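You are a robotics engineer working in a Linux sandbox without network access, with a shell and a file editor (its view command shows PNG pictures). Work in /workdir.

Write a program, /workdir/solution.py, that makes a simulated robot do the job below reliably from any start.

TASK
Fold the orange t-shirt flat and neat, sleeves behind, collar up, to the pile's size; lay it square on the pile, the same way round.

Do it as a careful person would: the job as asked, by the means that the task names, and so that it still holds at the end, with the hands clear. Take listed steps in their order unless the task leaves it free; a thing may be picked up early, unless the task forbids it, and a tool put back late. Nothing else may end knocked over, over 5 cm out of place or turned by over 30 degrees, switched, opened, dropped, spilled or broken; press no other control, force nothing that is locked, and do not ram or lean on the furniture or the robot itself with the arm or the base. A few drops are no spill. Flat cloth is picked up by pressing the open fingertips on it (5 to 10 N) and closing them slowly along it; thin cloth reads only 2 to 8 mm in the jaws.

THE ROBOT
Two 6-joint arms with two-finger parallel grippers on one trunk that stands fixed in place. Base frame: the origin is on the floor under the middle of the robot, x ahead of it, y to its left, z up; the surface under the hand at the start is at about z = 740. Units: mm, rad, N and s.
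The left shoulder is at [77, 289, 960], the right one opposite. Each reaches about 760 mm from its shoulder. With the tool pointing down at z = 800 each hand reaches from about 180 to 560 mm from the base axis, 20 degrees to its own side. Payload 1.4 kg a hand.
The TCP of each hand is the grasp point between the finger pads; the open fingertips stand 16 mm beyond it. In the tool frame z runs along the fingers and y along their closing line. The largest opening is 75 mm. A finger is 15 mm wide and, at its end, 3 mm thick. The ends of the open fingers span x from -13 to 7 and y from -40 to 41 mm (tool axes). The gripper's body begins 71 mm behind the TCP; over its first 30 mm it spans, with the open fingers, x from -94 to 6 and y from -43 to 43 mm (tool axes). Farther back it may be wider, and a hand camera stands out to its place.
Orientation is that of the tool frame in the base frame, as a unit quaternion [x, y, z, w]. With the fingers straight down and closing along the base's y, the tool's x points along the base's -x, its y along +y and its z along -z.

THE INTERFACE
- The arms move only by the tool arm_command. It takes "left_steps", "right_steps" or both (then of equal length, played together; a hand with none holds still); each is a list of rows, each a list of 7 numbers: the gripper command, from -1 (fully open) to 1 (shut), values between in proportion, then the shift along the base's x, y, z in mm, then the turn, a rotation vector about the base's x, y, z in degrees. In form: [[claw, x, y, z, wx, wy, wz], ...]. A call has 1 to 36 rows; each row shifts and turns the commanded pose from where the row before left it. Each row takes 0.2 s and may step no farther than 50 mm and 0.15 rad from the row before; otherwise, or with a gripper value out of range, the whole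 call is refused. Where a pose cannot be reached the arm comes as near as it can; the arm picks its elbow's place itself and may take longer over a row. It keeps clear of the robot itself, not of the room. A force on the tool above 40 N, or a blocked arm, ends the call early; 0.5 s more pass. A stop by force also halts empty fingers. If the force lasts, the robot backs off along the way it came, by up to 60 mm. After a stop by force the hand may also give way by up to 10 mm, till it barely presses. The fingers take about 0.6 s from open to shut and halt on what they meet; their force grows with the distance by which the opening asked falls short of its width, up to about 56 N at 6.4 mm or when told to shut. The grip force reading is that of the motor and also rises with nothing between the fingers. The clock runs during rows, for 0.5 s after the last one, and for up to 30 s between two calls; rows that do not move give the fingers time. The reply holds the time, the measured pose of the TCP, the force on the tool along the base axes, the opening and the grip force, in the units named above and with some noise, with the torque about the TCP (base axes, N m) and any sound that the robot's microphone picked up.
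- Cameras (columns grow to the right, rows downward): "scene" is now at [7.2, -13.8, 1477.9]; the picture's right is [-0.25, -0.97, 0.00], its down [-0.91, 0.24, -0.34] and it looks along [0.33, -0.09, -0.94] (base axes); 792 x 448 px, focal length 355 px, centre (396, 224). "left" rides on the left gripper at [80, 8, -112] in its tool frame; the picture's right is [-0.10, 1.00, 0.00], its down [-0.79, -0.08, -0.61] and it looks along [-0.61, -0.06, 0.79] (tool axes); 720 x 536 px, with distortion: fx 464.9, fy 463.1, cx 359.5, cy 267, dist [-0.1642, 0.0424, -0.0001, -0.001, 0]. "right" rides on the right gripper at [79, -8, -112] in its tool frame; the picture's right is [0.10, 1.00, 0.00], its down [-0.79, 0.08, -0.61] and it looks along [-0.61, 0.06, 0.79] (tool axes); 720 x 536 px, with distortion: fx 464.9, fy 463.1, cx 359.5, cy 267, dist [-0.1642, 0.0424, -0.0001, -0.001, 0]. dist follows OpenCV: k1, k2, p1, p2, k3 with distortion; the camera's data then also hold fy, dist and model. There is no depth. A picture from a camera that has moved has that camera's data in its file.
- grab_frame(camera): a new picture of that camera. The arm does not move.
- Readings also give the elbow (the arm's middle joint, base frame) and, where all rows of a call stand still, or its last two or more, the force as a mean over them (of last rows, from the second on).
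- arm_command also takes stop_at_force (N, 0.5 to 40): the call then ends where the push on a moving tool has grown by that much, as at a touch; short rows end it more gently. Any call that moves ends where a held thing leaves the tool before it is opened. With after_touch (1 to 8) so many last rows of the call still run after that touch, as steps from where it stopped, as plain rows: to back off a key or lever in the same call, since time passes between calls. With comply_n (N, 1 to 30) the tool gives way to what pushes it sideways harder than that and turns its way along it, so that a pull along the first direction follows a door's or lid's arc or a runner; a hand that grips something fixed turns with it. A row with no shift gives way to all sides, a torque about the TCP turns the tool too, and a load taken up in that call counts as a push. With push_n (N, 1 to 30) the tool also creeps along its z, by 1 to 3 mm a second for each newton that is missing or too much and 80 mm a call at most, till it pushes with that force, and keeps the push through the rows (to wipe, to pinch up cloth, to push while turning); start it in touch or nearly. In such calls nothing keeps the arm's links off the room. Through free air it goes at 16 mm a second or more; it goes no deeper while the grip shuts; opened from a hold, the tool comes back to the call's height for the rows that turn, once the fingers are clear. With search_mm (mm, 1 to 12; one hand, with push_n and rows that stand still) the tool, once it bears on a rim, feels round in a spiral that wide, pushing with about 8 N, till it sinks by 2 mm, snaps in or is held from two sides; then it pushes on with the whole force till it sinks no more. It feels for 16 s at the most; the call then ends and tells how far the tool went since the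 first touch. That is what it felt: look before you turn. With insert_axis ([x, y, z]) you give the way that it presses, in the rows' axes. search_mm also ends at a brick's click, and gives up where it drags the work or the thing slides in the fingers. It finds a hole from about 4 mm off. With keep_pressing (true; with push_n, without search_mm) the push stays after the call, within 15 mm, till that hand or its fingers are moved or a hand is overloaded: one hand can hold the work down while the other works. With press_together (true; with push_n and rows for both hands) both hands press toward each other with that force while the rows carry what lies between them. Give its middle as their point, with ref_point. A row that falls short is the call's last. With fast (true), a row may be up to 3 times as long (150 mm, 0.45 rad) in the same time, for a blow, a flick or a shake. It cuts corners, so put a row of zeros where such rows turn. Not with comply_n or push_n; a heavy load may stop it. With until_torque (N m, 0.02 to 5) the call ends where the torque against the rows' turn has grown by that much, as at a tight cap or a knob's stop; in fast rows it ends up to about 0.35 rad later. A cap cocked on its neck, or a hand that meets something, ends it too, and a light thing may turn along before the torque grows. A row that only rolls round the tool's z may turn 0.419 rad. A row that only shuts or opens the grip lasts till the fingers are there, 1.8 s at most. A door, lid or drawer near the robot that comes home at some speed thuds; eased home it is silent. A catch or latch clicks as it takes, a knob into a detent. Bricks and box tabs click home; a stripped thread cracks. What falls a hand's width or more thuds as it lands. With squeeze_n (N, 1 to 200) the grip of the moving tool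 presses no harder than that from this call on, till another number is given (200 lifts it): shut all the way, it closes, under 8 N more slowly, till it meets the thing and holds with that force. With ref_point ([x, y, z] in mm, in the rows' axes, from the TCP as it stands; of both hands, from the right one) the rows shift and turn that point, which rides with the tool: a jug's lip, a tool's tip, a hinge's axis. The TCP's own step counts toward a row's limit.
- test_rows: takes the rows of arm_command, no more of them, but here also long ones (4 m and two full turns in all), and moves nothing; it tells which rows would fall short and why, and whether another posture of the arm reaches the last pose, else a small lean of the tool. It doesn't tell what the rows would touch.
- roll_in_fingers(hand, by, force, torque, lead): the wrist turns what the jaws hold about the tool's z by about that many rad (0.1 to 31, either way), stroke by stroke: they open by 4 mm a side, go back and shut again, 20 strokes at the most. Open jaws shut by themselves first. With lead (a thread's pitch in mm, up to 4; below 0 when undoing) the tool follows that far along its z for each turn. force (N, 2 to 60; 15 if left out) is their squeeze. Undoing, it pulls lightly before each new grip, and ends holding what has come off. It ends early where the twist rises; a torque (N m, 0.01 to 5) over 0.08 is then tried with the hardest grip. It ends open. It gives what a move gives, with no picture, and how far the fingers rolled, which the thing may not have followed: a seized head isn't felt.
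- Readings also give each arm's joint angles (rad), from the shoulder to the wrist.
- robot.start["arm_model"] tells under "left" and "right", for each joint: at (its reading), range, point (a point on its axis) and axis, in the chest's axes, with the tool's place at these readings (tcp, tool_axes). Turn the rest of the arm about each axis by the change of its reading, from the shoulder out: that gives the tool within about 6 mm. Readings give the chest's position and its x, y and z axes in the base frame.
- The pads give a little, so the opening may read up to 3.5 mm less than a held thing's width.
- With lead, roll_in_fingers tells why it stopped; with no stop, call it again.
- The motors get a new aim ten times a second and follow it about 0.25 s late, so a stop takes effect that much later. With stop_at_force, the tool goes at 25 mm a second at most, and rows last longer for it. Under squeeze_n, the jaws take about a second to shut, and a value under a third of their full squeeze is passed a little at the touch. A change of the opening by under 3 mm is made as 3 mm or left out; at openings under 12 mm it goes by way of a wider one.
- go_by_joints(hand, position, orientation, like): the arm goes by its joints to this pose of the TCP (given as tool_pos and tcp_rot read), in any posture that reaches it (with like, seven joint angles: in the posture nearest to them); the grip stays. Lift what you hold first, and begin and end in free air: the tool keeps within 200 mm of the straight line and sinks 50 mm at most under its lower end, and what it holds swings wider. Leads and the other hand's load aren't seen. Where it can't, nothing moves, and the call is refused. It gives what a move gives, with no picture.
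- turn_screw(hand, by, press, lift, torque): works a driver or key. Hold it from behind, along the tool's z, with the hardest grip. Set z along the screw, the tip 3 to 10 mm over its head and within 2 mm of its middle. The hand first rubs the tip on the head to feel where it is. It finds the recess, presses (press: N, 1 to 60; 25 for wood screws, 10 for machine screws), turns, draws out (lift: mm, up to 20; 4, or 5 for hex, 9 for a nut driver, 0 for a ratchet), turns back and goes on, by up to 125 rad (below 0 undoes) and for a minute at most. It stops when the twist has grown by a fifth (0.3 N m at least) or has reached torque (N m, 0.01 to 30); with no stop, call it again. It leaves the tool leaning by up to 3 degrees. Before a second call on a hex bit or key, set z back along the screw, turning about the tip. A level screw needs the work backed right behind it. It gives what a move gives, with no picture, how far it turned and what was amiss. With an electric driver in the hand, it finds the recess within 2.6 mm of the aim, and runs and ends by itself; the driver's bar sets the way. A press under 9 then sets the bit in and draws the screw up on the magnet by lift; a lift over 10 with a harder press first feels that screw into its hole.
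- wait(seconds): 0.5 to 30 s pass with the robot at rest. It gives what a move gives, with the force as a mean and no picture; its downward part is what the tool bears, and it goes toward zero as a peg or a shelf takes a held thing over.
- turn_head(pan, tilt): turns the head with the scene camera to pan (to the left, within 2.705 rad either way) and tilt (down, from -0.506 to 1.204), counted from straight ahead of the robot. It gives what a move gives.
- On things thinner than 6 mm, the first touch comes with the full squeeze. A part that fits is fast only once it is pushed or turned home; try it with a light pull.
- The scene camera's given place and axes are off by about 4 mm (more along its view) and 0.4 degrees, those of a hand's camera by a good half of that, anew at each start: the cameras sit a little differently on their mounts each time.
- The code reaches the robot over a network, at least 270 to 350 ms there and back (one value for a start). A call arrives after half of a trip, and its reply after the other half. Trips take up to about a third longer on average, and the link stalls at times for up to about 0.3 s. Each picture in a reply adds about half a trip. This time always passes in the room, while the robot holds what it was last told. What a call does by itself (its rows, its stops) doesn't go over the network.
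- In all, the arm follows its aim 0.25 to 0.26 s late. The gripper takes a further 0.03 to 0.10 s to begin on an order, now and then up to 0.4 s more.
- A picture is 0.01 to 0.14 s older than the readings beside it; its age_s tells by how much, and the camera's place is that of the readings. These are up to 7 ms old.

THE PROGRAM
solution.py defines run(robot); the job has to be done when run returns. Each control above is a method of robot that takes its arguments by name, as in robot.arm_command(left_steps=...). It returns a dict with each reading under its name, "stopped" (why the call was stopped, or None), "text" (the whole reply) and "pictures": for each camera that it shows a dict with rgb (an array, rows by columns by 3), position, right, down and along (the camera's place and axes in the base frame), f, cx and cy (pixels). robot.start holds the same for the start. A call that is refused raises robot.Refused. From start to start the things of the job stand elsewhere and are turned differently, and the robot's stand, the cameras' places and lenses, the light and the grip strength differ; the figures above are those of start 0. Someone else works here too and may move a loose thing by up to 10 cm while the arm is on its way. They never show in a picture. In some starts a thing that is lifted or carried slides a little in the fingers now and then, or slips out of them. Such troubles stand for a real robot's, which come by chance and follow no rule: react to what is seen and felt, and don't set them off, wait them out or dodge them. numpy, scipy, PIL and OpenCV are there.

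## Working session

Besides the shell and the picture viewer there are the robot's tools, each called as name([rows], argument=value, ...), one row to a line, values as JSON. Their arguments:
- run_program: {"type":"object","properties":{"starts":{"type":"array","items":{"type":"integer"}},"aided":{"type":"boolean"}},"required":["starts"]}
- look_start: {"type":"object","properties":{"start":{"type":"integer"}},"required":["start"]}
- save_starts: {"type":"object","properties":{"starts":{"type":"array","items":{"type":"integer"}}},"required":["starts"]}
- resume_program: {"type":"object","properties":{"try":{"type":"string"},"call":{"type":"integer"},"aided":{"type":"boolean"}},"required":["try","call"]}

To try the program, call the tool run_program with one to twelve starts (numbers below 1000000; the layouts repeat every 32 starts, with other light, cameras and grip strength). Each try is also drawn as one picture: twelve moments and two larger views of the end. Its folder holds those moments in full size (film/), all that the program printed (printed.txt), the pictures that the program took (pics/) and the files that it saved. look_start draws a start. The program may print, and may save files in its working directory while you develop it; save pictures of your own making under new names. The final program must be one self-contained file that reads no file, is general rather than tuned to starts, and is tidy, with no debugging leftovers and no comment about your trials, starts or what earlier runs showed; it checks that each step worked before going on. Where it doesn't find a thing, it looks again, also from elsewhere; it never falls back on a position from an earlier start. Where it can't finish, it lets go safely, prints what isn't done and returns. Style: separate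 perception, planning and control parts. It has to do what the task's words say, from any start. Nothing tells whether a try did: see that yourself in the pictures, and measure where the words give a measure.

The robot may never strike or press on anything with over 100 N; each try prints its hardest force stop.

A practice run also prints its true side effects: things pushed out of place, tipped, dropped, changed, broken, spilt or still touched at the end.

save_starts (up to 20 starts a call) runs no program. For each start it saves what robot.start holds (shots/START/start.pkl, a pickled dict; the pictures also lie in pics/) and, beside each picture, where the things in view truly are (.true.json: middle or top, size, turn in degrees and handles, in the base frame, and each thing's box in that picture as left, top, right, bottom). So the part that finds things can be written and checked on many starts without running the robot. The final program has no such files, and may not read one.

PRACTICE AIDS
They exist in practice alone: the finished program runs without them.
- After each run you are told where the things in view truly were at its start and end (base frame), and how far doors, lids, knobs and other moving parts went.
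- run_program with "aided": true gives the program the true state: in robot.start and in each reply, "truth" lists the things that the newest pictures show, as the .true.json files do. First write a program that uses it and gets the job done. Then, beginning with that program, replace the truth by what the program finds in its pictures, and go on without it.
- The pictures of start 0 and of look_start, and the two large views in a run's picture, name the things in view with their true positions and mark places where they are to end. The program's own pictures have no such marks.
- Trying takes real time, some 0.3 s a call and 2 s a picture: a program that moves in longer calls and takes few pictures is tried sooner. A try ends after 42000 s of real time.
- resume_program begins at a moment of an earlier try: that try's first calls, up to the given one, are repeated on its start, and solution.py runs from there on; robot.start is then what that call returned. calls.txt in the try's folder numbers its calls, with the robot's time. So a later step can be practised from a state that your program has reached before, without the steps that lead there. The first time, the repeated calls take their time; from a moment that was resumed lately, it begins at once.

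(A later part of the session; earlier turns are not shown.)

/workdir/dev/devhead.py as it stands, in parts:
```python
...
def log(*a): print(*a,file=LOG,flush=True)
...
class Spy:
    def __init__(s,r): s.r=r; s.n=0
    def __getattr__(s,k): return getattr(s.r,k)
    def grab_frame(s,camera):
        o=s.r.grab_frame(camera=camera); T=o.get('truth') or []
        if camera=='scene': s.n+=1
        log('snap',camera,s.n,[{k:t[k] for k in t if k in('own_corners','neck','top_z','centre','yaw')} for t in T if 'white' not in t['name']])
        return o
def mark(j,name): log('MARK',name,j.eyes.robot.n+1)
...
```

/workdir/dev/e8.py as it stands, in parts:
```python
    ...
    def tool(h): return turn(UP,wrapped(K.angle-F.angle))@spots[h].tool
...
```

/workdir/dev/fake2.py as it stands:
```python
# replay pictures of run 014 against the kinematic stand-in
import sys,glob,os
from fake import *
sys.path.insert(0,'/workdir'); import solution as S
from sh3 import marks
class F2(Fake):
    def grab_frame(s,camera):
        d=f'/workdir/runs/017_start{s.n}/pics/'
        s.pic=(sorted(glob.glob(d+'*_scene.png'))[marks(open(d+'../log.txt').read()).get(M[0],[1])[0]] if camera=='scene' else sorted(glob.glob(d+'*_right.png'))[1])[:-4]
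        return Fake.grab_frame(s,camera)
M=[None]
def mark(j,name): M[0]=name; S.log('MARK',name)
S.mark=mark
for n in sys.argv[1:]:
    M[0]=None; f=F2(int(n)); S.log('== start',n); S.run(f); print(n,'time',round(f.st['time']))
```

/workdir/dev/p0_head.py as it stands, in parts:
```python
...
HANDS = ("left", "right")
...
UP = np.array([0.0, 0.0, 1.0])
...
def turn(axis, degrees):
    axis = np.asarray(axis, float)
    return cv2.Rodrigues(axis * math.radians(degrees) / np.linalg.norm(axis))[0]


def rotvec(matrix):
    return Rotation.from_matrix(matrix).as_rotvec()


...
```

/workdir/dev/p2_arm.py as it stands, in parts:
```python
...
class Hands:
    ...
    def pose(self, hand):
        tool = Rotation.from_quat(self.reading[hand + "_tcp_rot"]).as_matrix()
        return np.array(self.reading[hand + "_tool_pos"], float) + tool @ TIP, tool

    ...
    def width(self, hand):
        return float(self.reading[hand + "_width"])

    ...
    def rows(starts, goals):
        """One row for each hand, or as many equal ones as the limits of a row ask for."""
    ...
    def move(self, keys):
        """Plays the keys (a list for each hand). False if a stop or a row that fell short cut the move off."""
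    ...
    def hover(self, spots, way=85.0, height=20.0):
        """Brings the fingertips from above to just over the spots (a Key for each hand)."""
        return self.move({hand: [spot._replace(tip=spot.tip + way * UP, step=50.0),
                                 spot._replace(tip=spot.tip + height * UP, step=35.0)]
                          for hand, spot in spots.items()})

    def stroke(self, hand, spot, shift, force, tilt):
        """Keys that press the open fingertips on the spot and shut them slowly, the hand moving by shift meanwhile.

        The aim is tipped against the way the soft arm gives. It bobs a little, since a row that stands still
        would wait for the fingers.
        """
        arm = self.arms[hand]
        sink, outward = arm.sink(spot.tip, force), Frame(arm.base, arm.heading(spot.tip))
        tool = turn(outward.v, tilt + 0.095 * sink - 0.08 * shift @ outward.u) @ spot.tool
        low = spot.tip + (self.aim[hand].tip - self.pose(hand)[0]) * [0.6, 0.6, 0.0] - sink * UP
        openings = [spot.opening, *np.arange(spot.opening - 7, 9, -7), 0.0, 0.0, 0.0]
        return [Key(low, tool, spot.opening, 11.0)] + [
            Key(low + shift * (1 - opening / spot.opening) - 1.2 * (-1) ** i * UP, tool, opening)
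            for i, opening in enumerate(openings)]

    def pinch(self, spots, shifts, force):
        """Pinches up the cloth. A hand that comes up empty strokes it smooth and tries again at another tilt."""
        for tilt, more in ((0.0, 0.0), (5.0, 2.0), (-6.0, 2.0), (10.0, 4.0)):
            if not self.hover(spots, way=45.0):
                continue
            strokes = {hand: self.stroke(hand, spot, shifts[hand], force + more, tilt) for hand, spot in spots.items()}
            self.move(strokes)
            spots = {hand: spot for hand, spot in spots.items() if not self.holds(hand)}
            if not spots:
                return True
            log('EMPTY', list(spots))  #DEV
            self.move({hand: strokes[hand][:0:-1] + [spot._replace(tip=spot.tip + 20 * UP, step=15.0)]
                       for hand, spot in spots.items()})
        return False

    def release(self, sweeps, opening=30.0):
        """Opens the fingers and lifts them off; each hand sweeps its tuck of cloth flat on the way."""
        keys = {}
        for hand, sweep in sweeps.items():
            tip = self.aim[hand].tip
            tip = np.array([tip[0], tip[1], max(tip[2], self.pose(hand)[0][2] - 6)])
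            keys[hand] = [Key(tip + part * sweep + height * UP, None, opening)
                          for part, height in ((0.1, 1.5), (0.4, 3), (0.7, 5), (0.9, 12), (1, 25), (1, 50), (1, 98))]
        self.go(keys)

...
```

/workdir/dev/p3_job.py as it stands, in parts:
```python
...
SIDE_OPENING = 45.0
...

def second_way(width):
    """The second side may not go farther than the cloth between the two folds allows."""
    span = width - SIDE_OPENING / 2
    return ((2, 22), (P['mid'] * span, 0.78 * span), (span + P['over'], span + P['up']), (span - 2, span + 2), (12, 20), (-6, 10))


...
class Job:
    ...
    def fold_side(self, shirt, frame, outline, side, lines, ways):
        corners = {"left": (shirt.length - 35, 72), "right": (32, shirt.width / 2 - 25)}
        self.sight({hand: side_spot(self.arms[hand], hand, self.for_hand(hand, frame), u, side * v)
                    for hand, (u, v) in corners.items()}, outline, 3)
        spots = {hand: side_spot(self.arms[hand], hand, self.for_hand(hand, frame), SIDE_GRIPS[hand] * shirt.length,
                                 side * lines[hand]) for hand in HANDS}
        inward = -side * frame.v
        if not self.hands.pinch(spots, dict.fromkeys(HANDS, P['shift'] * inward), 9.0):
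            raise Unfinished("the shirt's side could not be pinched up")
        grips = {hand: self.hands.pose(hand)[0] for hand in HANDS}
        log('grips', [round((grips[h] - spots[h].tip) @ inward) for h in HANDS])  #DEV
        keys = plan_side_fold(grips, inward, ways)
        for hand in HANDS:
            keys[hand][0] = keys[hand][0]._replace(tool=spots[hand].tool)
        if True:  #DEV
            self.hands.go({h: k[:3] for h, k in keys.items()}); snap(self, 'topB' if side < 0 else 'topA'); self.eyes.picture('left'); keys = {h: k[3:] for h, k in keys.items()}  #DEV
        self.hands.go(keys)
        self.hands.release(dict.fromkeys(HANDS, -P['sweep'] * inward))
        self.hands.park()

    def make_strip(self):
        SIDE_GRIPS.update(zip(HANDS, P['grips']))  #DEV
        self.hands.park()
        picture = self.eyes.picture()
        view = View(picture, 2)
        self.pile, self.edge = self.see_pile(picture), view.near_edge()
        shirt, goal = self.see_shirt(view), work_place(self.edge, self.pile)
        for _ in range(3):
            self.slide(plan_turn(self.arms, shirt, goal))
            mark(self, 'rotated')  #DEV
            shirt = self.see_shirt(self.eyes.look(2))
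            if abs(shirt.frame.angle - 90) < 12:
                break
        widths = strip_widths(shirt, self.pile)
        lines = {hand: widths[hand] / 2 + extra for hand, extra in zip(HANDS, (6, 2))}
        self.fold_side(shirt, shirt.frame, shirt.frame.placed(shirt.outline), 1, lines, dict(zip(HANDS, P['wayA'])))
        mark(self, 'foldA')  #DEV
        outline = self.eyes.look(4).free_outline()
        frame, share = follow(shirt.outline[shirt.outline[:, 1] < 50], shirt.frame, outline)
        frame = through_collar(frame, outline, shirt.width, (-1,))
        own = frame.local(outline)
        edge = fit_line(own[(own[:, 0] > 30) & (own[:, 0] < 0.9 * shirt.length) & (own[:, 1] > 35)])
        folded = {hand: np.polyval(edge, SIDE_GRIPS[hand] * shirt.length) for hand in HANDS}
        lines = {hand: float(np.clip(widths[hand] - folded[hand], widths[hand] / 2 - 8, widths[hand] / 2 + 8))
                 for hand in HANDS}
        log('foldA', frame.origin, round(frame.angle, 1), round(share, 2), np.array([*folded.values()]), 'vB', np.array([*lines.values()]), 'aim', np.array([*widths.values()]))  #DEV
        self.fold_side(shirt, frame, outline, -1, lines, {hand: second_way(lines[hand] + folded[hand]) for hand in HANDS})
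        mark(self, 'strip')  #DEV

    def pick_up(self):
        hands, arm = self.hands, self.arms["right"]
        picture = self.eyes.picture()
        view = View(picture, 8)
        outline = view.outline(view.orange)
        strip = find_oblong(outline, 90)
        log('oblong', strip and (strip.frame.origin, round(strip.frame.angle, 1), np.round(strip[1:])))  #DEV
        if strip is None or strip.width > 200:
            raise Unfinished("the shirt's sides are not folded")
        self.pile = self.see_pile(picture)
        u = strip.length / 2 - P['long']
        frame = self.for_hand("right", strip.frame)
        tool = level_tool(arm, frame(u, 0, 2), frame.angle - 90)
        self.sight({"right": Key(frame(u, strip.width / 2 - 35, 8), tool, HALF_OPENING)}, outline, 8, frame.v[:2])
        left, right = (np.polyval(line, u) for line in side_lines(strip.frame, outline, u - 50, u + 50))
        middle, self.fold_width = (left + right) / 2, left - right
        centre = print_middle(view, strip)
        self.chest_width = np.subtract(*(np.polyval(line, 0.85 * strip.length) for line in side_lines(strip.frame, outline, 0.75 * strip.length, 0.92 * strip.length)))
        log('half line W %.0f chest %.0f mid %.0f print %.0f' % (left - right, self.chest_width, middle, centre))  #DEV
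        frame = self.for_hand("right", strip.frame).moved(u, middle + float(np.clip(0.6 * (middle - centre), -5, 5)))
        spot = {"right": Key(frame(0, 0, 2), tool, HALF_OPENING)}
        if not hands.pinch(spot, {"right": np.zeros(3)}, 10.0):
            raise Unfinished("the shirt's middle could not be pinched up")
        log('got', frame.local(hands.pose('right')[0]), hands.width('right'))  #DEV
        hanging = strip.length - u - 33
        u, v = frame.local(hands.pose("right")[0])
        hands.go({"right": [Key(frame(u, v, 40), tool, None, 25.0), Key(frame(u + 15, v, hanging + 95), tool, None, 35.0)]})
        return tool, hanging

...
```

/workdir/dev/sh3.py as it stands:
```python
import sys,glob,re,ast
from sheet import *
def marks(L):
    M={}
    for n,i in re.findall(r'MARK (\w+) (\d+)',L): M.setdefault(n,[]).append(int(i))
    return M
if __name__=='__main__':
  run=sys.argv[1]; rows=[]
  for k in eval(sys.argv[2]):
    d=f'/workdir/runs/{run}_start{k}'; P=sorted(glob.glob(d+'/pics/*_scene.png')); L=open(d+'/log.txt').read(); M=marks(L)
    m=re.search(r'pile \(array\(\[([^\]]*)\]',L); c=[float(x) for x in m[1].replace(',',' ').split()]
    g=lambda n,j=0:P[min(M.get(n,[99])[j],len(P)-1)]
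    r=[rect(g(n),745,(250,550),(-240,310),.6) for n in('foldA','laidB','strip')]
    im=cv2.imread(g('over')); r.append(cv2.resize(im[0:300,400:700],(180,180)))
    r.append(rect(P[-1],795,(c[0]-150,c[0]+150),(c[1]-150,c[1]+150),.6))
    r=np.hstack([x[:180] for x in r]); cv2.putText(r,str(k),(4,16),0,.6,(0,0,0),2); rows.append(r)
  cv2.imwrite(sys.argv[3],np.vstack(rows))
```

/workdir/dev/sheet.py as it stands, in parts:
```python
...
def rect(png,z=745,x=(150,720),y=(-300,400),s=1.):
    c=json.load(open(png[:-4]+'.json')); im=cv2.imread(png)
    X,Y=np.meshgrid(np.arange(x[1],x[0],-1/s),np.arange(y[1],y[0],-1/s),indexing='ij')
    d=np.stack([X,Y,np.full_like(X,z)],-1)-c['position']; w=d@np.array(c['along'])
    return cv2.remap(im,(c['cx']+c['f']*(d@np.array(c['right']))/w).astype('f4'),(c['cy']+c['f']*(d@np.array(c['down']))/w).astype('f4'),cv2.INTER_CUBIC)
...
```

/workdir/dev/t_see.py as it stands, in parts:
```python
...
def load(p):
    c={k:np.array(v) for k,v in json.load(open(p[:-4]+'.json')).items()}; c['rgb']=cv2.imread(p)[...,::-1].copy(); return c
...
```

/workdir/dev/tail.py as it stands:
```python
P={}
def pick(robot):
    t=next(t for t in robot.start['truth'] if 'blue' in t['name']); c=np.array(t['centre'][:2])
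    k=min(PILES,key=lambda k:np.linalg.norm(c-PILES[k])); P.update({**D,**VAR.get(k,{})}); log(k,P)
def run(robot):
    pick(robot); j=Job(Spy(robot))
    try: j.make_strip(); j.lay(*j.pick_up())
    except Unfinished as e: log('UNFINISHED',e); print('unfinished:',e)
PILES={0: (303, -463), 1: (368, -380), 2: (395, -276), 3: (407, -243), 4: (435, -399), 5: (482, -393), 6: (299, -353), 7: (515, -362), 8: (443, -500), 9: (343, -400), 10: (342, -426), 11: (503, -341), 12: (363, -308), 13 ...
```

View /tmp/s2.png

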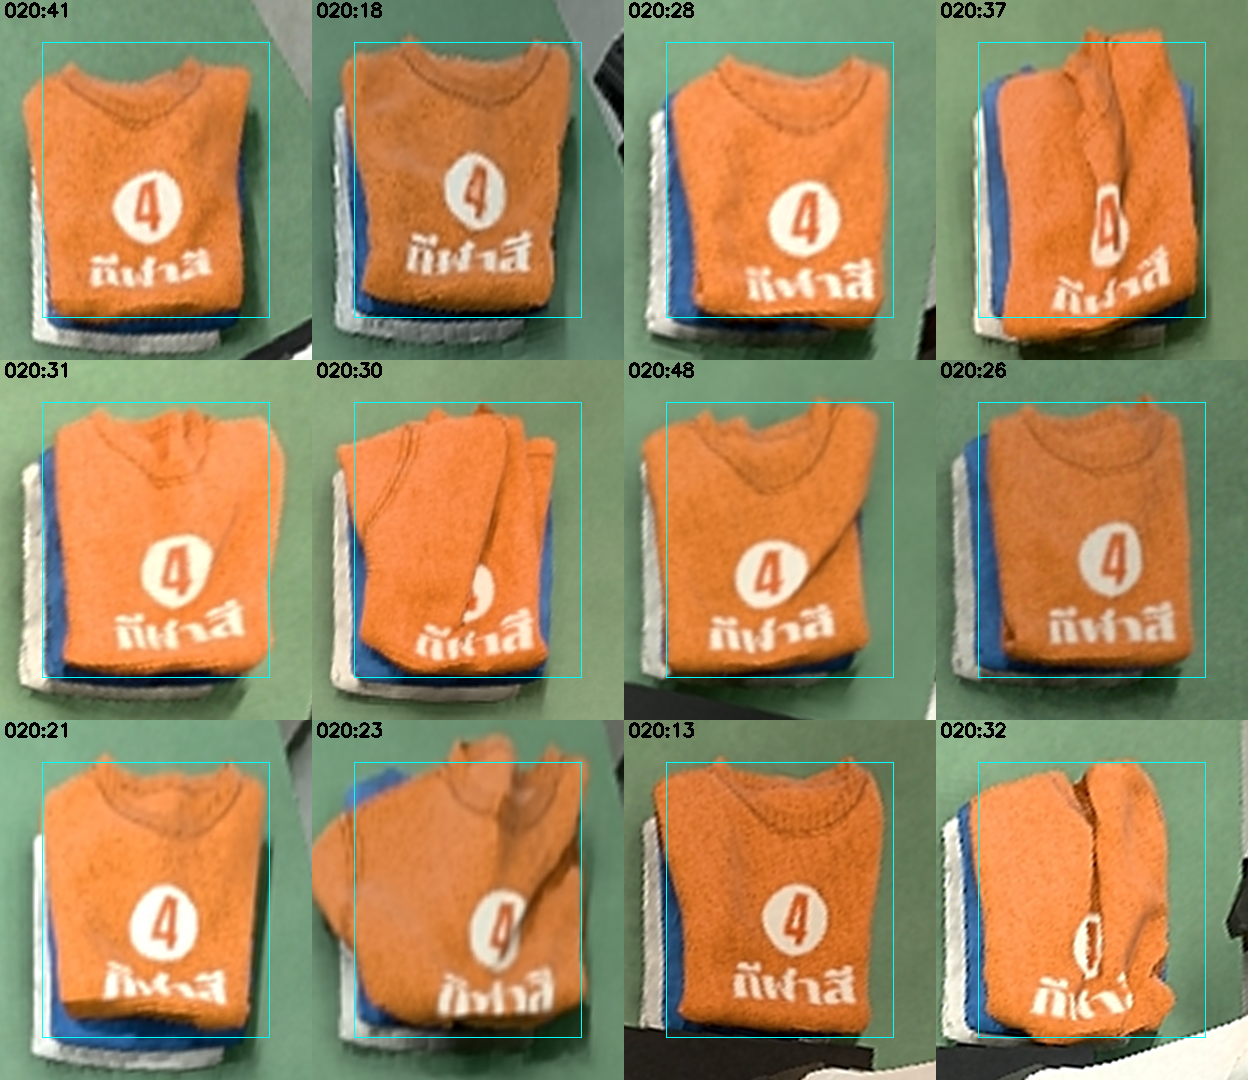

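View /tmp/a.png

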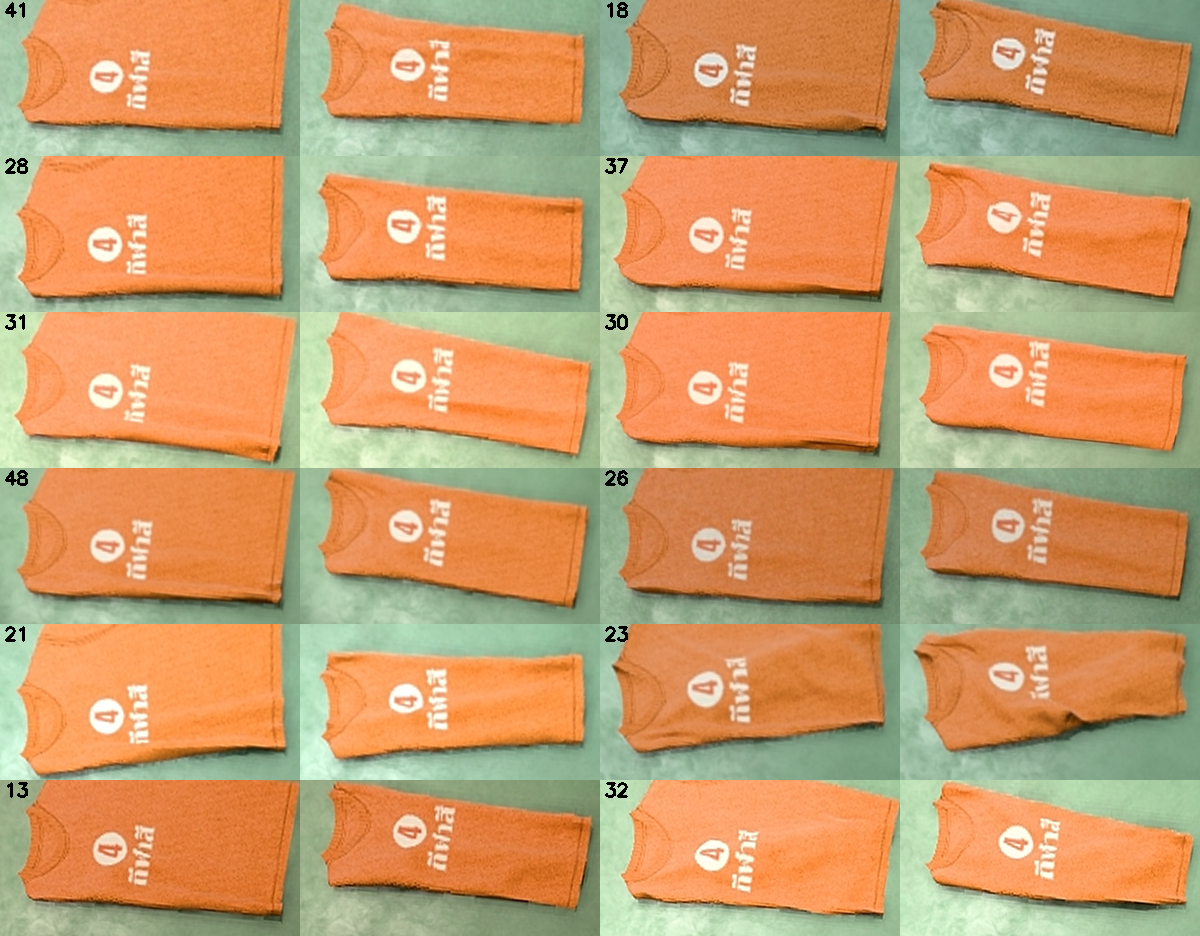

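```bash
cd /workdir/dev; cat > sh6.py <<'E'
import sys,glob,cv2,re,ast,json,numpy as np
from sh3 import marks
run=sys.argv[1]; rows=[]
def crop(png,p,r=62,s=260):
    C=json.load(open(png[:-4]+'.json')); d=np.array(p)-C['position']; w=d@C['along']; x=C['cx']+C['f']*(d@C['right'])/w; y=C['cy']+C['f']*(d@C['down'])/w
    k=s/(2*r); return cv2.warpAffine(cv2.imread(png),np.array([[k,0,s/2-k*x],[0,k,s/2-k*y]]),(s,s),flags=cv2.INTER_CUBIC)
for k in eval(sys.argv[2]):
    d=f'/workdir/runs/{run}_start{k}'; L=open(d+'/log.txt').read(); M=marks(L); P=sorted(glob.glob(d+'/pics/*_scene.png')); ims=[]
    for i in (M['over'][0],M['lay'][0]):
        t=ast.literal_eval(re.search(rf'snap scene {i} (.*)',L)[1])[0]; ims.append(crop(P[i],t['centre']))
        if i==M['over'][0]: 
            c=np.array(t['own_corners']); print(k,'hem',c[:2]-t['centre'],'slv',c[2:]-t['centre'],'neck',np.array(t['neck'])-t['centre'],t['top_z']-t['centre'][2]) if 0 else None
    im=np.vstack(ims); cv2.putText(im,str(k),(4,16),0,.6,(0,0,255),2); rows.append(im)
n=5
while len(rows)%n: rows.append(rows[0]*0)
cv2.imwrite('/tmp/a.png',np.vstack([np.hstack(rows[i:i+n]) for i in range(0,len(rows),n)]))
E
python sh6.py 020 "[41,18,28,26,13,37,32,30,48,31]"
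```

```text
(no output)
```

View /tmp/a.png

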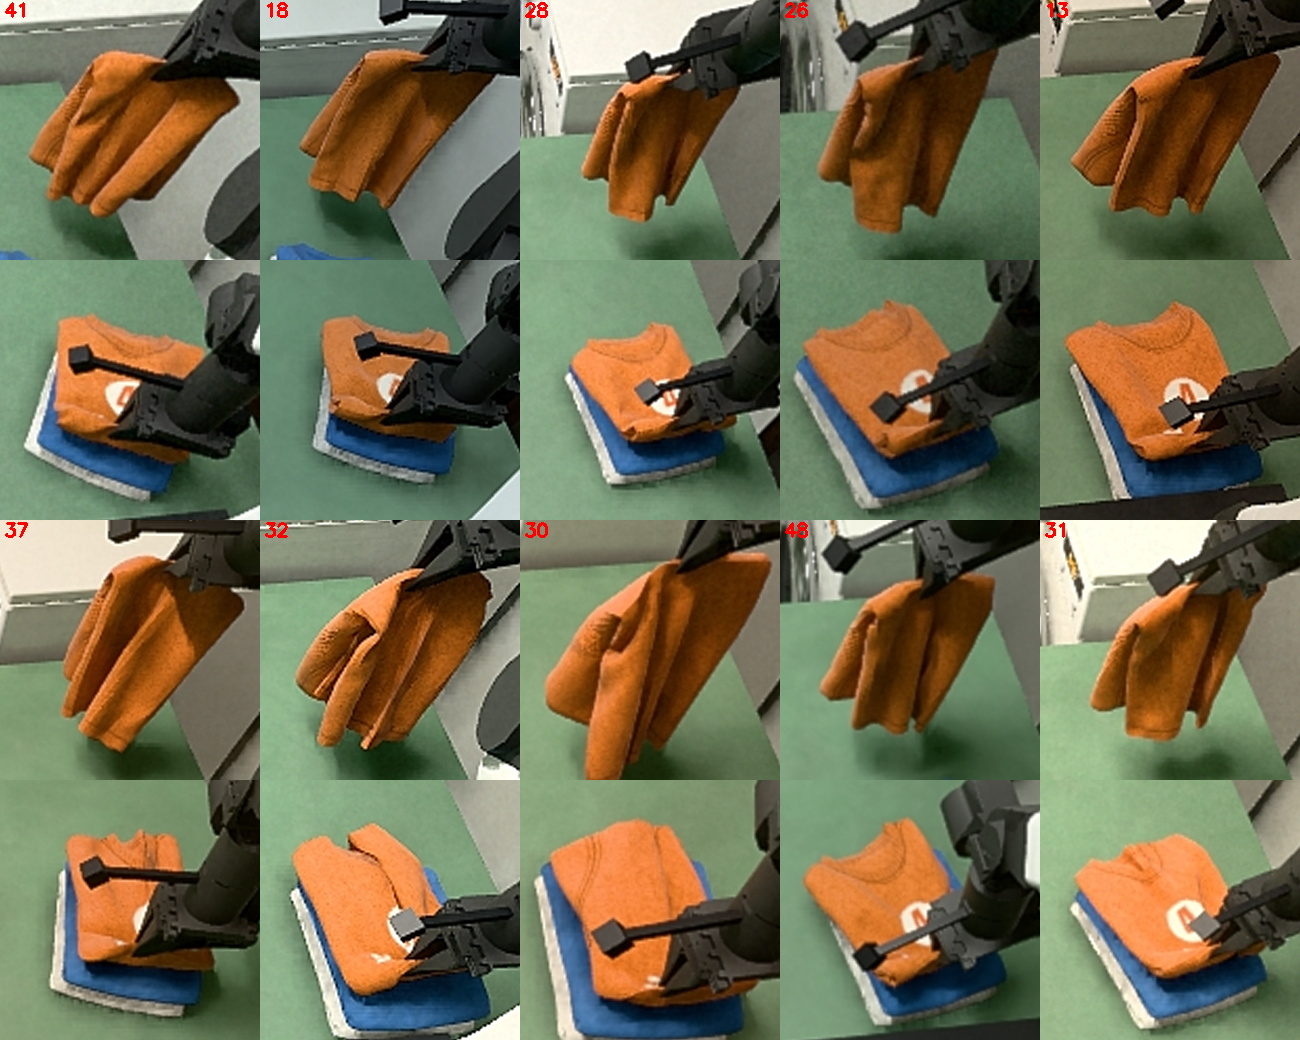

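```bash
cd /workdir/dev; for k in 23 32; do grep -E '^(shirt|bias|foldA|grips|pile)|pinch<fold|TEXT' ../runs/020_start$k/log.txt | cut -c1-215 | head -9; done; python - <<'E'
import glob,cv2,numpy as np
from sh3 import marks
from sheet import rect
rows=[]
for k in (23,32):
    d=f'/workdir/runs/020_start{k}'; M=marks(open(d+'/log.txt').read()); P=sorted(glob.glob(d+'/pics/*_scene.png'))
    rows.append(np.hstack([rect(P[M[n][-1]],743,(150,750),(-250,400),.6) for n in('rotated','topA','foldA')]))
cv2.imwrite('/tmp/a.png',np.vstack(rows))
E
```

```text
pile (array([ 536., -372.,  740.]), -11.5, array([222., 174.,   3.,   4.]))
shirt (array([353., 110., 740.]), np.float64(-0.4), 461, 339)
   TEXT ["left hand out of reach, approached as far as the arm can: row 22 (row 22: the arm would meet the robot's body; short by 15.0 mm and 0.052 rad)"]
shirt (array([ 443., -199.,  740.]), np.float64(91.1), 447, 339)
bias [-21.  -8.   1.] 1.0
bias [-20. -11.   1.] 1.0
[874s t=32.4] pinch<fold_side(13)  | l [334. 187. 742.] e[-7.  1. 15.] r[ 0.  0. -0.] F[-6.  0. 15.] w3.4 g39.6 | r [ 371. -177.  739.] e[-3. -1. 15.] r[-0.  1.  0.] F[-4.  0. 10.] w2.2 g36.8
grips [11, 16]
foldA [ 415. -192.  740.] 91.1 1.0 [89. 54.] vB [84. 74.] aim [173. 133.]
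pile (array([ 302., -453.,  740.]), 0.5, array([214., 169.,   1.,   5.]))
shirt (array([237., -48., 740.]), np.float64(8.0), 444, 330)
   TEXT ["left hand out of reach, approached as far as the arm can: row 15 (row 15: the arm would meet the robot's body; short by 9.0 mm and 0.052 rad)"]
   TEXT ["left hand out of reach, approached as far as the arm can: row 1 (row 1: the arm would meet the robot's body; short by 21.0 mm and 0.087 rad)"]
shirt (array([ 380., -184.,  740.]), np.float64(80.9), 441, 329)
bias [-4. -7. -0.] 1.0
bias [-2.  5. -2.] 1.0
[728s t=28.4] pinch<fold_side(13)  | l [364. 218. 740.] e[-2.  4. 15.] r[ 2. -1. -0.] F[-6. -1. 12.] w4.0 g22.5 | r [ 332. -150.  743.] e[-5.  2. 17.] r[ 0.  0. -1.] F[-7.  0. 12.] w2.2 g24.9
grips [14, 15]
```

View /tmp/a.png

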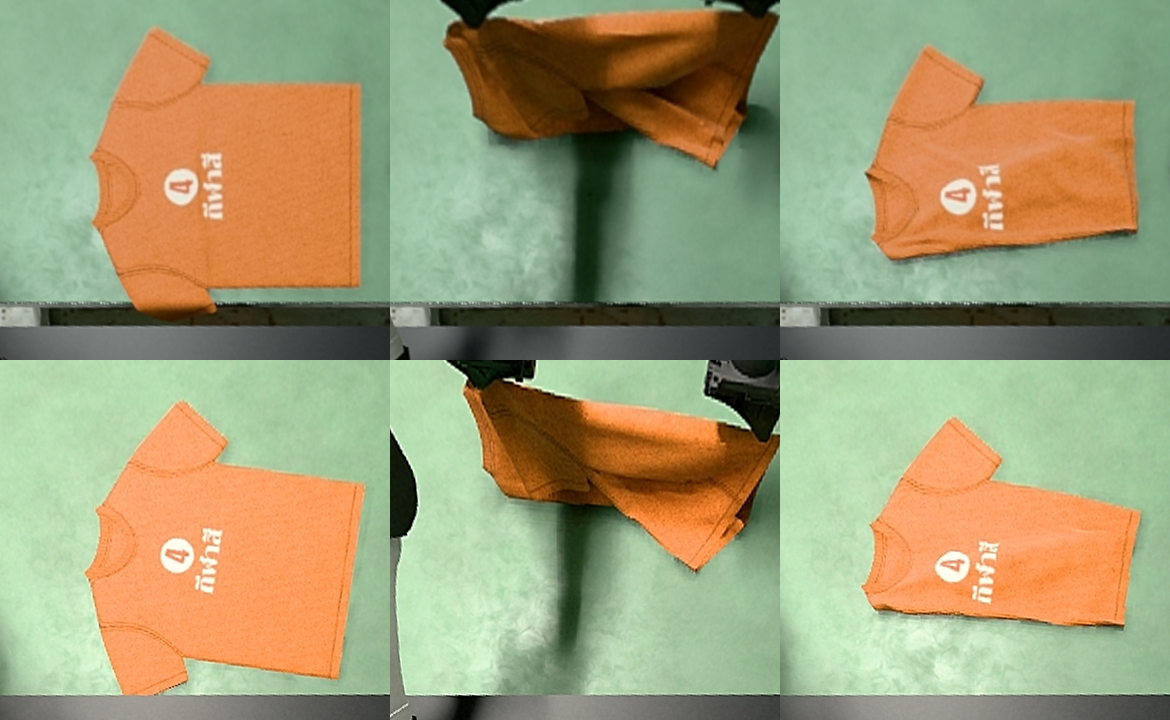

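```bash
cd /workdir/dev; python - <<'E'
import glob,cv2,numpy as np,re
from sh3 import marks
rows=[]
for k in (32,41,28):
    d=f'/workdir/runs/020_start{k}'; L=open(d+'/log.txt').read(); M=marks(L); P=sorted(glob.glob(d+'/pics/*_scene.png')); i=M['topA'][-1]
    print(k,re.search(rf'(.*)\nMARK topA.*\nsnap scene {i} (.*)',L)[0][:520])
    a=cv2.resize(cv2.imread(P[i])[70:290,170:500],None,fx=1.7,fy=1.7,interpolation=cv2.INTER_CUBIC)
    Q=sorted(glob.glob(d+'/pics/*.png')); b=cv2.imread(Q[Q.index(P[i])+1]); b=cv2.resize(b,(502,374))
    rows.append(np.hstack([a,b]))
cv2.imwrite('/tmp/a.png',np.vstack(rows))
E
```

```text
32 [952s t=30.9] fold_side<make_strip(8)  | l [566. 188. 898.] e[-2. -2.  3.] r[-1. -1. -0.] F[ 2. -1.  1.] w4.0 g22.5 | r [ 519. -182.  885.] e[0. 3. 5.] r[ 1. -1. -0.] F[-16.  -3.  -5.] w2.2 g25.1
MARK topA 3
snap scene 3 [{'centre': [536.0, 24.0, 793.0], 'top_z': 915.0, 'own_corners': [[478.0, -185.0, 788.0], [528.0, -216.0, 742.0], [670.0, 112.0, 743.0], [517.0, 160.0, 758.0]], 'neck': [553.0, 214.0, 828.0]}, {'centre': [303.0, -463.0, 771.0], 'yaw': -90.0}]
41 [971s t=32.2] fold_side<make_strip(8)  | l [558. 199. 894.] e[-4. -4. -1.] r[-1. -0.  0.] F[-16.   4.  -5.] w3.1 g54.5 | r [ 534. -175.  884.] e[-1.  2.  4.] r[ 1. -0.  0.] F[-15.  -4.  -4.] w3.4 g16.8
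MARK topA 3
snap scene 3 [{'centre': [545.0, 29.0, 804.0], 'top_z': 909.0, 'own_corners': [[508.0, -192.0, 803.0], [564.0, -208.0, 742.0], [666.0, 136.0, 742.0], [509.0, 163.0, 753.0]], 'neck': [551.0, 227.0, 821.0]}, {'centre': [343.0, -400.0, 771.0], 'yaw': -120.0}]
28 [1025s t=31.7] fold_side<make_strip(8)  | l [532. 233. 898.] e[ 1. -4.  3.] r[-1. -1.  0.] F[-14.   1.  -4.] w3.5 g45.2 | r [ 531. -155.  882.] e[-1.  2.  2.] r[ 1. -0. -0.] F[-16.  -5.  -3.] w3.2 g49.6
MARK topA 3
snap scene 3 [{'centre': [529.0, 59.0, 806.0], 'top_z': 912.0, 'own_corners': [[515.0, -171.0, 818.0], [555.0, -172.0, 742.0], [643.0, 174.0, 742.0], [506.0, 184.0, 759.0]], 'neck': [528.0, 258.0, 823.0]}, {'centre': [447.0, -328.0, 771.0], 'yaw': -81.0}]
```

View /tmp/a.png

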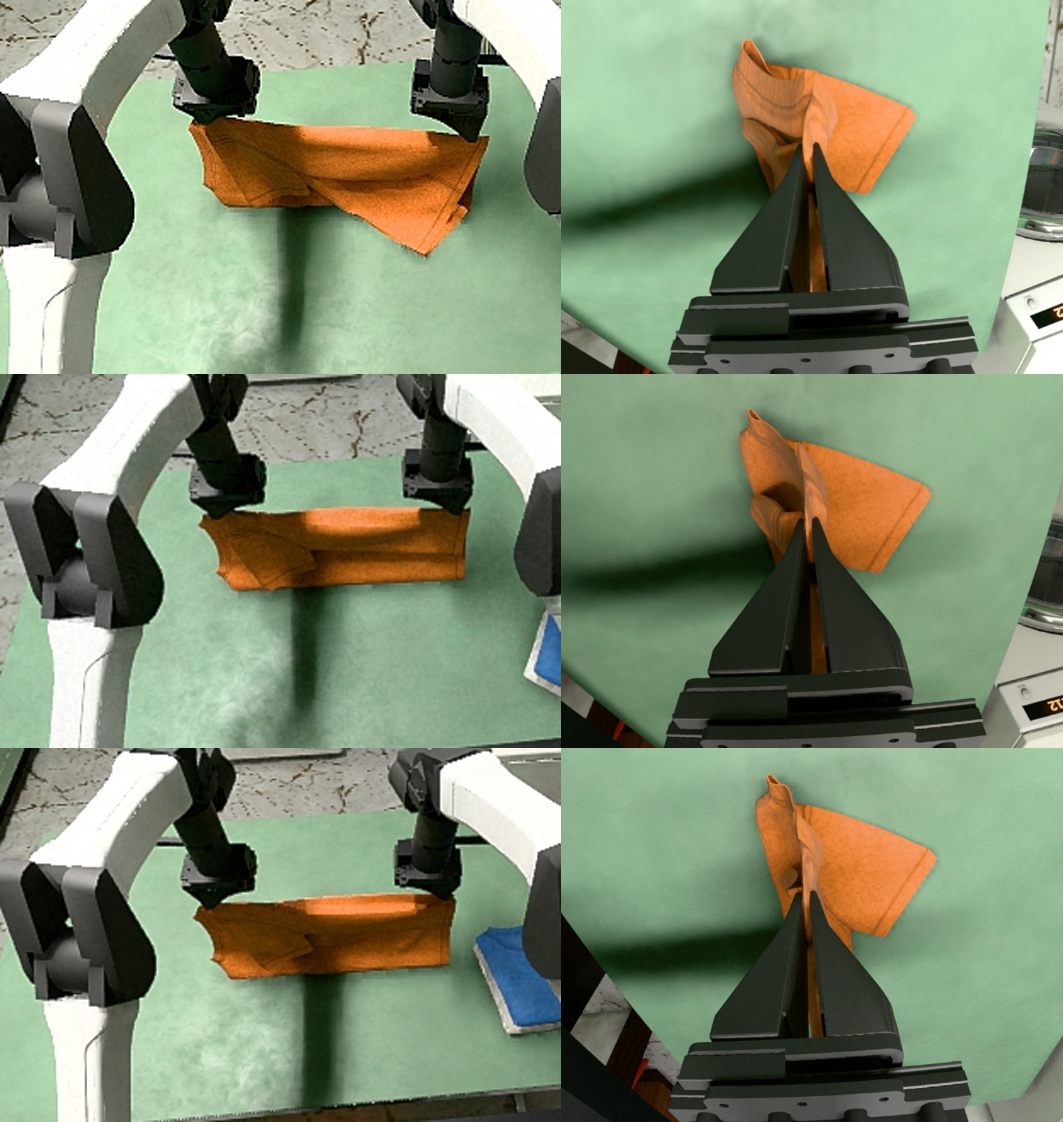

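```bash
cd /workdir/dev; for r in 018 019 020; do for d in ../runs/${r}_start*; do python - $d <<'E'
import sys,re
L=open(sys.argv[1]+'/log.txt').read()
o=[]
for l in L.split('\n'):
    if 'pinch<fold_side' in l and 'hover' not in l:
        o.append(' '.join(f"{w}(F{F.split()[-1].strip('.')},g{float(g):.0f})" for F,w,g in re.findall(r'F\[([^\]]*)\] w([-0-9.]*) g([-0-9.]*)',l)))
h=re.search(r'pinch<pick_up.*F\[([^\]]*)\] w([-0-9.]*) g([-0-9.]*)',L); h2=re.search(r'pick_up<run.*w([-0-9.]*) g([-0-9.]*)',L)
print(sys.argv[1][8:].replace('_start',':'),' | '.join(o),'||',h[2],'F'+h[1].split()[-1],'g'+h[3],'->',h2[1])
E
done; done
```

```text
018:22 2.9(F11,g53) 3.1(F10,g48) | 3.1(F8,g58) 3.1(F8,g46) || 8.1 F9. g24.9 -> 7.8
018:25 3.5(F12,g16) 4.0(F10,g19) | 4.0(F8,g51) 3.1(F8,g51) || 8.8 F9. g16.9 -> 8.4
018:32 3.6(F12,g56) 2.2(F12,g16) | 3.4(F8,g18) 2.2(F7,g13) || 8.0 F8. g49.0 -> 7.6
018:34 3.8(F14,g36) 3.1(F11,g39) | 2.9(F9,g59) 3.3(F8,g41) || 8.2 F12. g24.3 -> 7.9
018:37 3.0(F11,g58) 3.4(F9,g45) | 3.2(F9,g48) 3.0(F7,g45) || 8.4 F7. g20.5 -> 8.2
018:39 2.9(F11,g54) 3.3(F10,g23) | 3.7(F10,g14) 4.0(F9,g19) || 7.7 F9. g47.1 -> 7.5
018:41 3.4(F12,g54) 4.0(F11,g19) | 2.8(F10,g54) 2.8(F9,g54) || 6.8 F8. g14.2 -> 74.7
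018:42 4.3(F13,g12) 3.4(F10,g20) | 3.1(F9,g55) 3.1(F8,g55) || 9.0 F8. g49.1 -> 8.7
018:44 3.1(F12,g56) 3.1(F11,g48) | 3.9(F9,g56) 3.1(F11,g56) || 9.0 F9. g16.6 -> 8.6
018:46 4.0(F13,g19) 3.2(F12,g50) | 3.6(F9,g21) 2.2(F9,g19) || 8.0 F8. g17.5 -> 7.6
018:48 3.6(F12,g34) 3.0(F10,g31) | 3.2(F7,g34) 2.9(F8,g46) || 8.2 F9. g12.1 -> 7.4
018:49 3.4(F14,g53) 3.4(F12,g42) | 3.0(F9,g53) 3.0(F9,g53) || 7.2 F8. g19.1 -> 6.8
019:15 3.5(F13,g60) 2.9(F9,g60) | 3.2(F11,g37) 2.9(F9,g60) || 8.3 F8. g17.6 -> 8.0
019:18 3.3(F12,g40) 3.3(F10,g36) | 3.6(F10,g46) 2.0(F9,g44) || 4.3 F8. g53.4 -> 4.3
019:20 3.1(F11,g58) 2.8(F11,g58) | 3.1(F8,g58) 2.8(F8,g58) || 7.6 F8. g16.6 -> 7.3
019:21 3.1(F13,g52) 3.1(F14,g52) | 2.8(F9,g53) 3.5(F10,g52) || 7.7 F10. g17.5 -> 7.3
019:23 3.1(F14,g34) 3.1(F10,g40) | 3.1(F9,g50) 3.1(F8,g36) || 7.8 F9. g20.6 -> 7.1
019:26 4.0(F15,g32) 3.3(F8,g32) | 3.3(F9,g38) 3.7(F7,g35) || 8.6 F9. g24.4 -> 8.4
019:27 2.9(F8,g52) 3.9(F11,g20) | 3.5(F7,g38) 3.1(F8,g53) || 6.8 F9. g8.3 -> 6.6
019:28 3.8(F14,g51) 3.2(F11,g50) | 3.2(F8,g56) 3.2(F8,g36) || 4.1 F8. g55.8 -> 4.1
019:30 2.9(F11,g53) 3.3(F7,g53) | 3.1(F8,g53) 2.9(F6,g53) || 5.5 F7. g12.8 -> 5.3
019:31 3.9(F14,g20) 3.8(F11,g14) | 2.1(F10,g29) 1.9(F9,g43) || 6.6 F10. g23.6 -> 6.5
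019:41 3.4(F12,g54) 4.0(F11,g18) | 2.2(F8,g24) 2.8(F9,g26) || 7.8 F10. g18.5 -> 7.4
019:46 3.6(F14,g50) 3.4(F13,g23) | 3.2(F8,g50) 2.8(F8,g31) || 7.2 F7. g13.5 -> 7.0
020:13 2.6(F10,g55) 3.5(F10,g21) | 3.3(F8,g55) 3.5(F8,g17) || 8.8 F8. g23.1 -> 8.6
020:18 3.3(F12,g41) 3.3(F10,g24) | 3.6(F9,g48) 0.0(F7,g24) | 3.6(F9,g48) 44.6(F-1,g0) | 3.6(F8,g48) 4.0(F9,g20) || 7.9 F8. g24.9 -> 7.9
020:21 3.8(F13,g34) 3.1(F14,g52) | 3.5(F9,g16) 2.8(F10,g52) || 7.3 F9. g16.5 -> 7.0
020:23 3.4(F15,g40) 2.2(F10,g37) | 3.7(F11,g51) 3.4(F9,g51) || 7.8 F9. g11.1 -> 7.4
020:26 3.5(F12,g35) 3.3(F10,g46) | 3.7(F10,g34) 3.3(F8,g51) || 8.8 F9. g23.9 -> 8.8
020:28 3.5(F14,g45) 3.2(F12,g50) | 3.8(F8,g23) 2.9(F10,g56) || 7.2 F9. g27.5 -> 7.0
020:30 2.9(F13,g38) 3.3(F7,g37) | 3.7(F10,g38) 3.1(F6,g41) || 6.6 F8. g18.1 -> 6.2
020:31 3.8(F13,g18) 3.8(F12,g13) | 2.9(F10,g58) 3.3(F8,g49) || 6.8 F7. g25.5 -> 6.5
020:32 4.0(F12,g22) 2.2(F12,g25) | 3.6(F8,g14) 3.2(F9,g26) || 8.4 F8. g12.7 -> 7.8
020:37 3.0(F10,g58) 3.2(F8,g58) | 3.2(F10,g58) 3.2(F7,g36) || 6.8 F9. g11.9 -> 6.4
020:41 3.1(F13,g54) 3.4(F11,g17) | 2.5(F8,g22) 2.8(F9,g26) || 8.1 F8. g13.2 -> 7.4
020:48 4.0(F12,g17) 3.2(F10,g50) | 3.6(F8,g50) 3.2(F8,g38) || 8.2 F8. g11.7 -> 7.4
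```

```bash
cd /workdir/dev; cp p2_arm.py p2_arm_e15.py; cp p3_job.py p3_job_e15.py; python - <<'E'
s=open('p2_arm.py').read()
s=s.replace('''        tool = turn(outward.v, tilt + 0.095 * sink - 0.08 * shift @ outward.u) @ spot.tool
''','''        tool = turn(outward.v, 0.095 * sink - 0.08 * shift @ outward.u) @ spot.tool @ turn([1, 0, 0], tilt)
''')
a=s.index('    def pinch('); b=s.index('    def release(')
s=s[:a]+'''    def pinch(self, spots, shifts, force, least):
        """Pinches up the cloth. A hand that misses a ply strokes it smooth and tries again at another tilt."""
        self.hover({h: s._replace(tip=s.tip + 55 * s.tool[:, 1] * [1, 1, 0] * (1 if len(spots) == 1 else -np.sign(s.tool[:, 1] @ shifts[h]))) for h, s in spots.items()}, way=45.0); shoot(self, spots, 'h1')  #DEV
        for tilt in (0.0, 4.0, -4.0, 8.0, -8.0, 0.0):
            if not self.hover(spots, way=45.0):
                continue
            shoot(self, spots, 'h2')  #DEV
            strokes = {hand: self.stroke(hand, spot, shifts[hand], force, tilt) for hand, spot in spots.items()}
            self.move({h: k[:1] for h, k in strokes.items()}); shoot(self, spots, 'press')  #DEV
            self.move({h: k[1:] for h, k in strokes.items()}); shoot(self, spots, 'shut')  #DEV
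            log('PINCH', tilt, {h: self.width(h) for h in spots})  #DEV
            spots = {hand: spot for hand, spot in spots.items() if self.width(hand) < least}
            if not spots:
                return True
            least = least - 0.25 if least > 5 else least
            self.move({hand: strokes[hand][:0:-1] + [spot._replace(tip=spot.tip + 20 * UP, step=15.0)]
                       for hand, spot in spots.items()})
        return False

'''+s[b:]
open('p2_arm.py','w').write(s)
s=open('p3_job.py').read()
s=s.replace("P['shift'] * inward), 9.0):","P['shift'] * inward), 9.0, 2.45):")
s=s.replace('{"right": np.zeros(3)}, 10.0):','{"right": np.zeros(3)}, 10.0, 7.1):')
s=s.replace("float(np.clip(0.6 * (middle - centre), -5, 5))","float(np.clip(0.8 * (middle - centre), -10, 10))")
s=s.replace('''def second_way(width):
    """The second side may not go farther than the cloth between the two folds allows."""
    span = width - SIDE_OPENING / 2
    return ((2, 22), (P['mid'] * span, 0.78 * span), (span + P['over'], span + P['up']), (span - 2, span + 2), (12, 20), (-6, 10))
''','''def second_way(width, back):
    """The second side may not go farther than the cloth between the two folds allows."""
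    span = width - SIDE_OPENING / 2
    return ((2, 22), (P['mid'] * span, 0.78 * span), (span + back + P['over'], span + P['up']), (span + back - 2, span + 2),
            (back + 12, 20), (back - 6, 10))
''')
s=s.replace("second_way(lines[hand] + folded[hand]) for hand in HANDS","second_way(lines[hand] + folded[hand], back) for hand, back in zip(HANDS, P['back'])")
s=s.replace("zip(HANDS, (6, 2))","zip(HANDS, P['extra'])")
s=s.replace("        if True:  #DEV\n","        if False:  #DEV\n")
open('p3_job.py','w').write(s)
s=open('devhead.py').read()
s+='''def shoot(s,hands,name):
    for h in hands:
        s.robot.r.grab_frame(camera=h); s.robot.count[h]+=1; p,R=s.pose(h)
        log('SHOT',name,h,s.robot.count[h],*np.round(p,1).tolist(),*np.round(rotvec(R),4).tolist(),*np.round(rotvec(s.aim[h].tool),4).tolist(),*s.reading[h+'_ft_force'],*s.reading[h+'_moment'],s.width(h))
'''
s=s.replace("s.r=r; s.n=0","s.r=r; s.n=0; s.count={'left':0,'right':0}").replace("        if camera=='scene': s.n+=1\n","        if camera=='scene': s.n+=1\n        else: s.count[camera]+=1\n")
open('devhead.py','w').write(s)
E
cat > e16.py <<'E'
WA=(((4,22),(92,120),(205,155),(102,81),(14,20),(-22,10)),((4,22),(85,108),(190,140),(95,73),(14,20),(-22,10)))
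D=dict(chest=-2,lap=17,end=2,lean=0,shift=20,wayA=WA,sweep=18,long=9,wr=36.,rs=30,rh=20,grips=(.905,.06),spread=9,mid=.65,over=14,up=16,back=(0,12),extra=(3,-2))
VAR={}
E
cat p0_head.py p1_see.py p2_arm.py p3_job.py devhead.py e16.py tail.py > ../solution.py; grep -n "width" fake.py | head; ls ../runs/020_start32/pics | head -30 | tr '\n' ' '; python fake2.py 29 ; grep -E '^(foldA|half|!!!|UNF|PINCH)' log.txt
```

```text
24:            s.st[h+'_tool_pos']=list(p);s.st[h+'_tcp_rot']=list(R.as_quat()); s.st[h+'_width']=max(5,(1-rr[-1][0])*37.5)
000_left.json 000_left.png 000_right.json 000_right.png 000_scene.json 000_scene.png 003_scene.json 003_scene.png 011_scene.json 011_scene.png 013_left.json 013_left.png 014_right.json 014_right.png 020_scene.json 020_scene.png 021_left.json 021_left.png 026_scene.json 026_scene.png 028_left.json 028_left.png 029_right.json 029_right.png 035_scene.json 035_scene.png 036_left.json 036_left.png 041_scene.json 041_scene.png unfinished: the shirt's middle could not be pinched up
29 time 141
PINCH 0.0 {'left': 5.0, 'right': 5.0}
foldA [ 403. -193.  740.] 88.0 1.0 [92. 82.] vB [81. 57.] aim [173. 129.]
PINCH 0.0 {'left': 5.0, 'right': 5.0}
half line W 147 chest 159 mid 1 print 3
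PINCH 0.0 {'right': 5.0}
PINCH 4.0 {'right': 5.0}
PINCH -4.0 {'right': 5.0}
PINCH 8.0 {'right': 5.0}
PINCH -8.0 {'right': 5.0}
PINCH 0.0 {'right': 5.0}
UNFINISHED the shirt's middle could not be pinched up
```

```bash
cd /workdir/dev; sed -i 's/max(5,(1-rr/max(8,(1-rr/' fake.py; python fake2.py 29 6; grep -cE '^SHOT' log.txt; grep -E '^(!!!|UNF)' log.txt
```

```text
29 time 100
6 time 115
40
```

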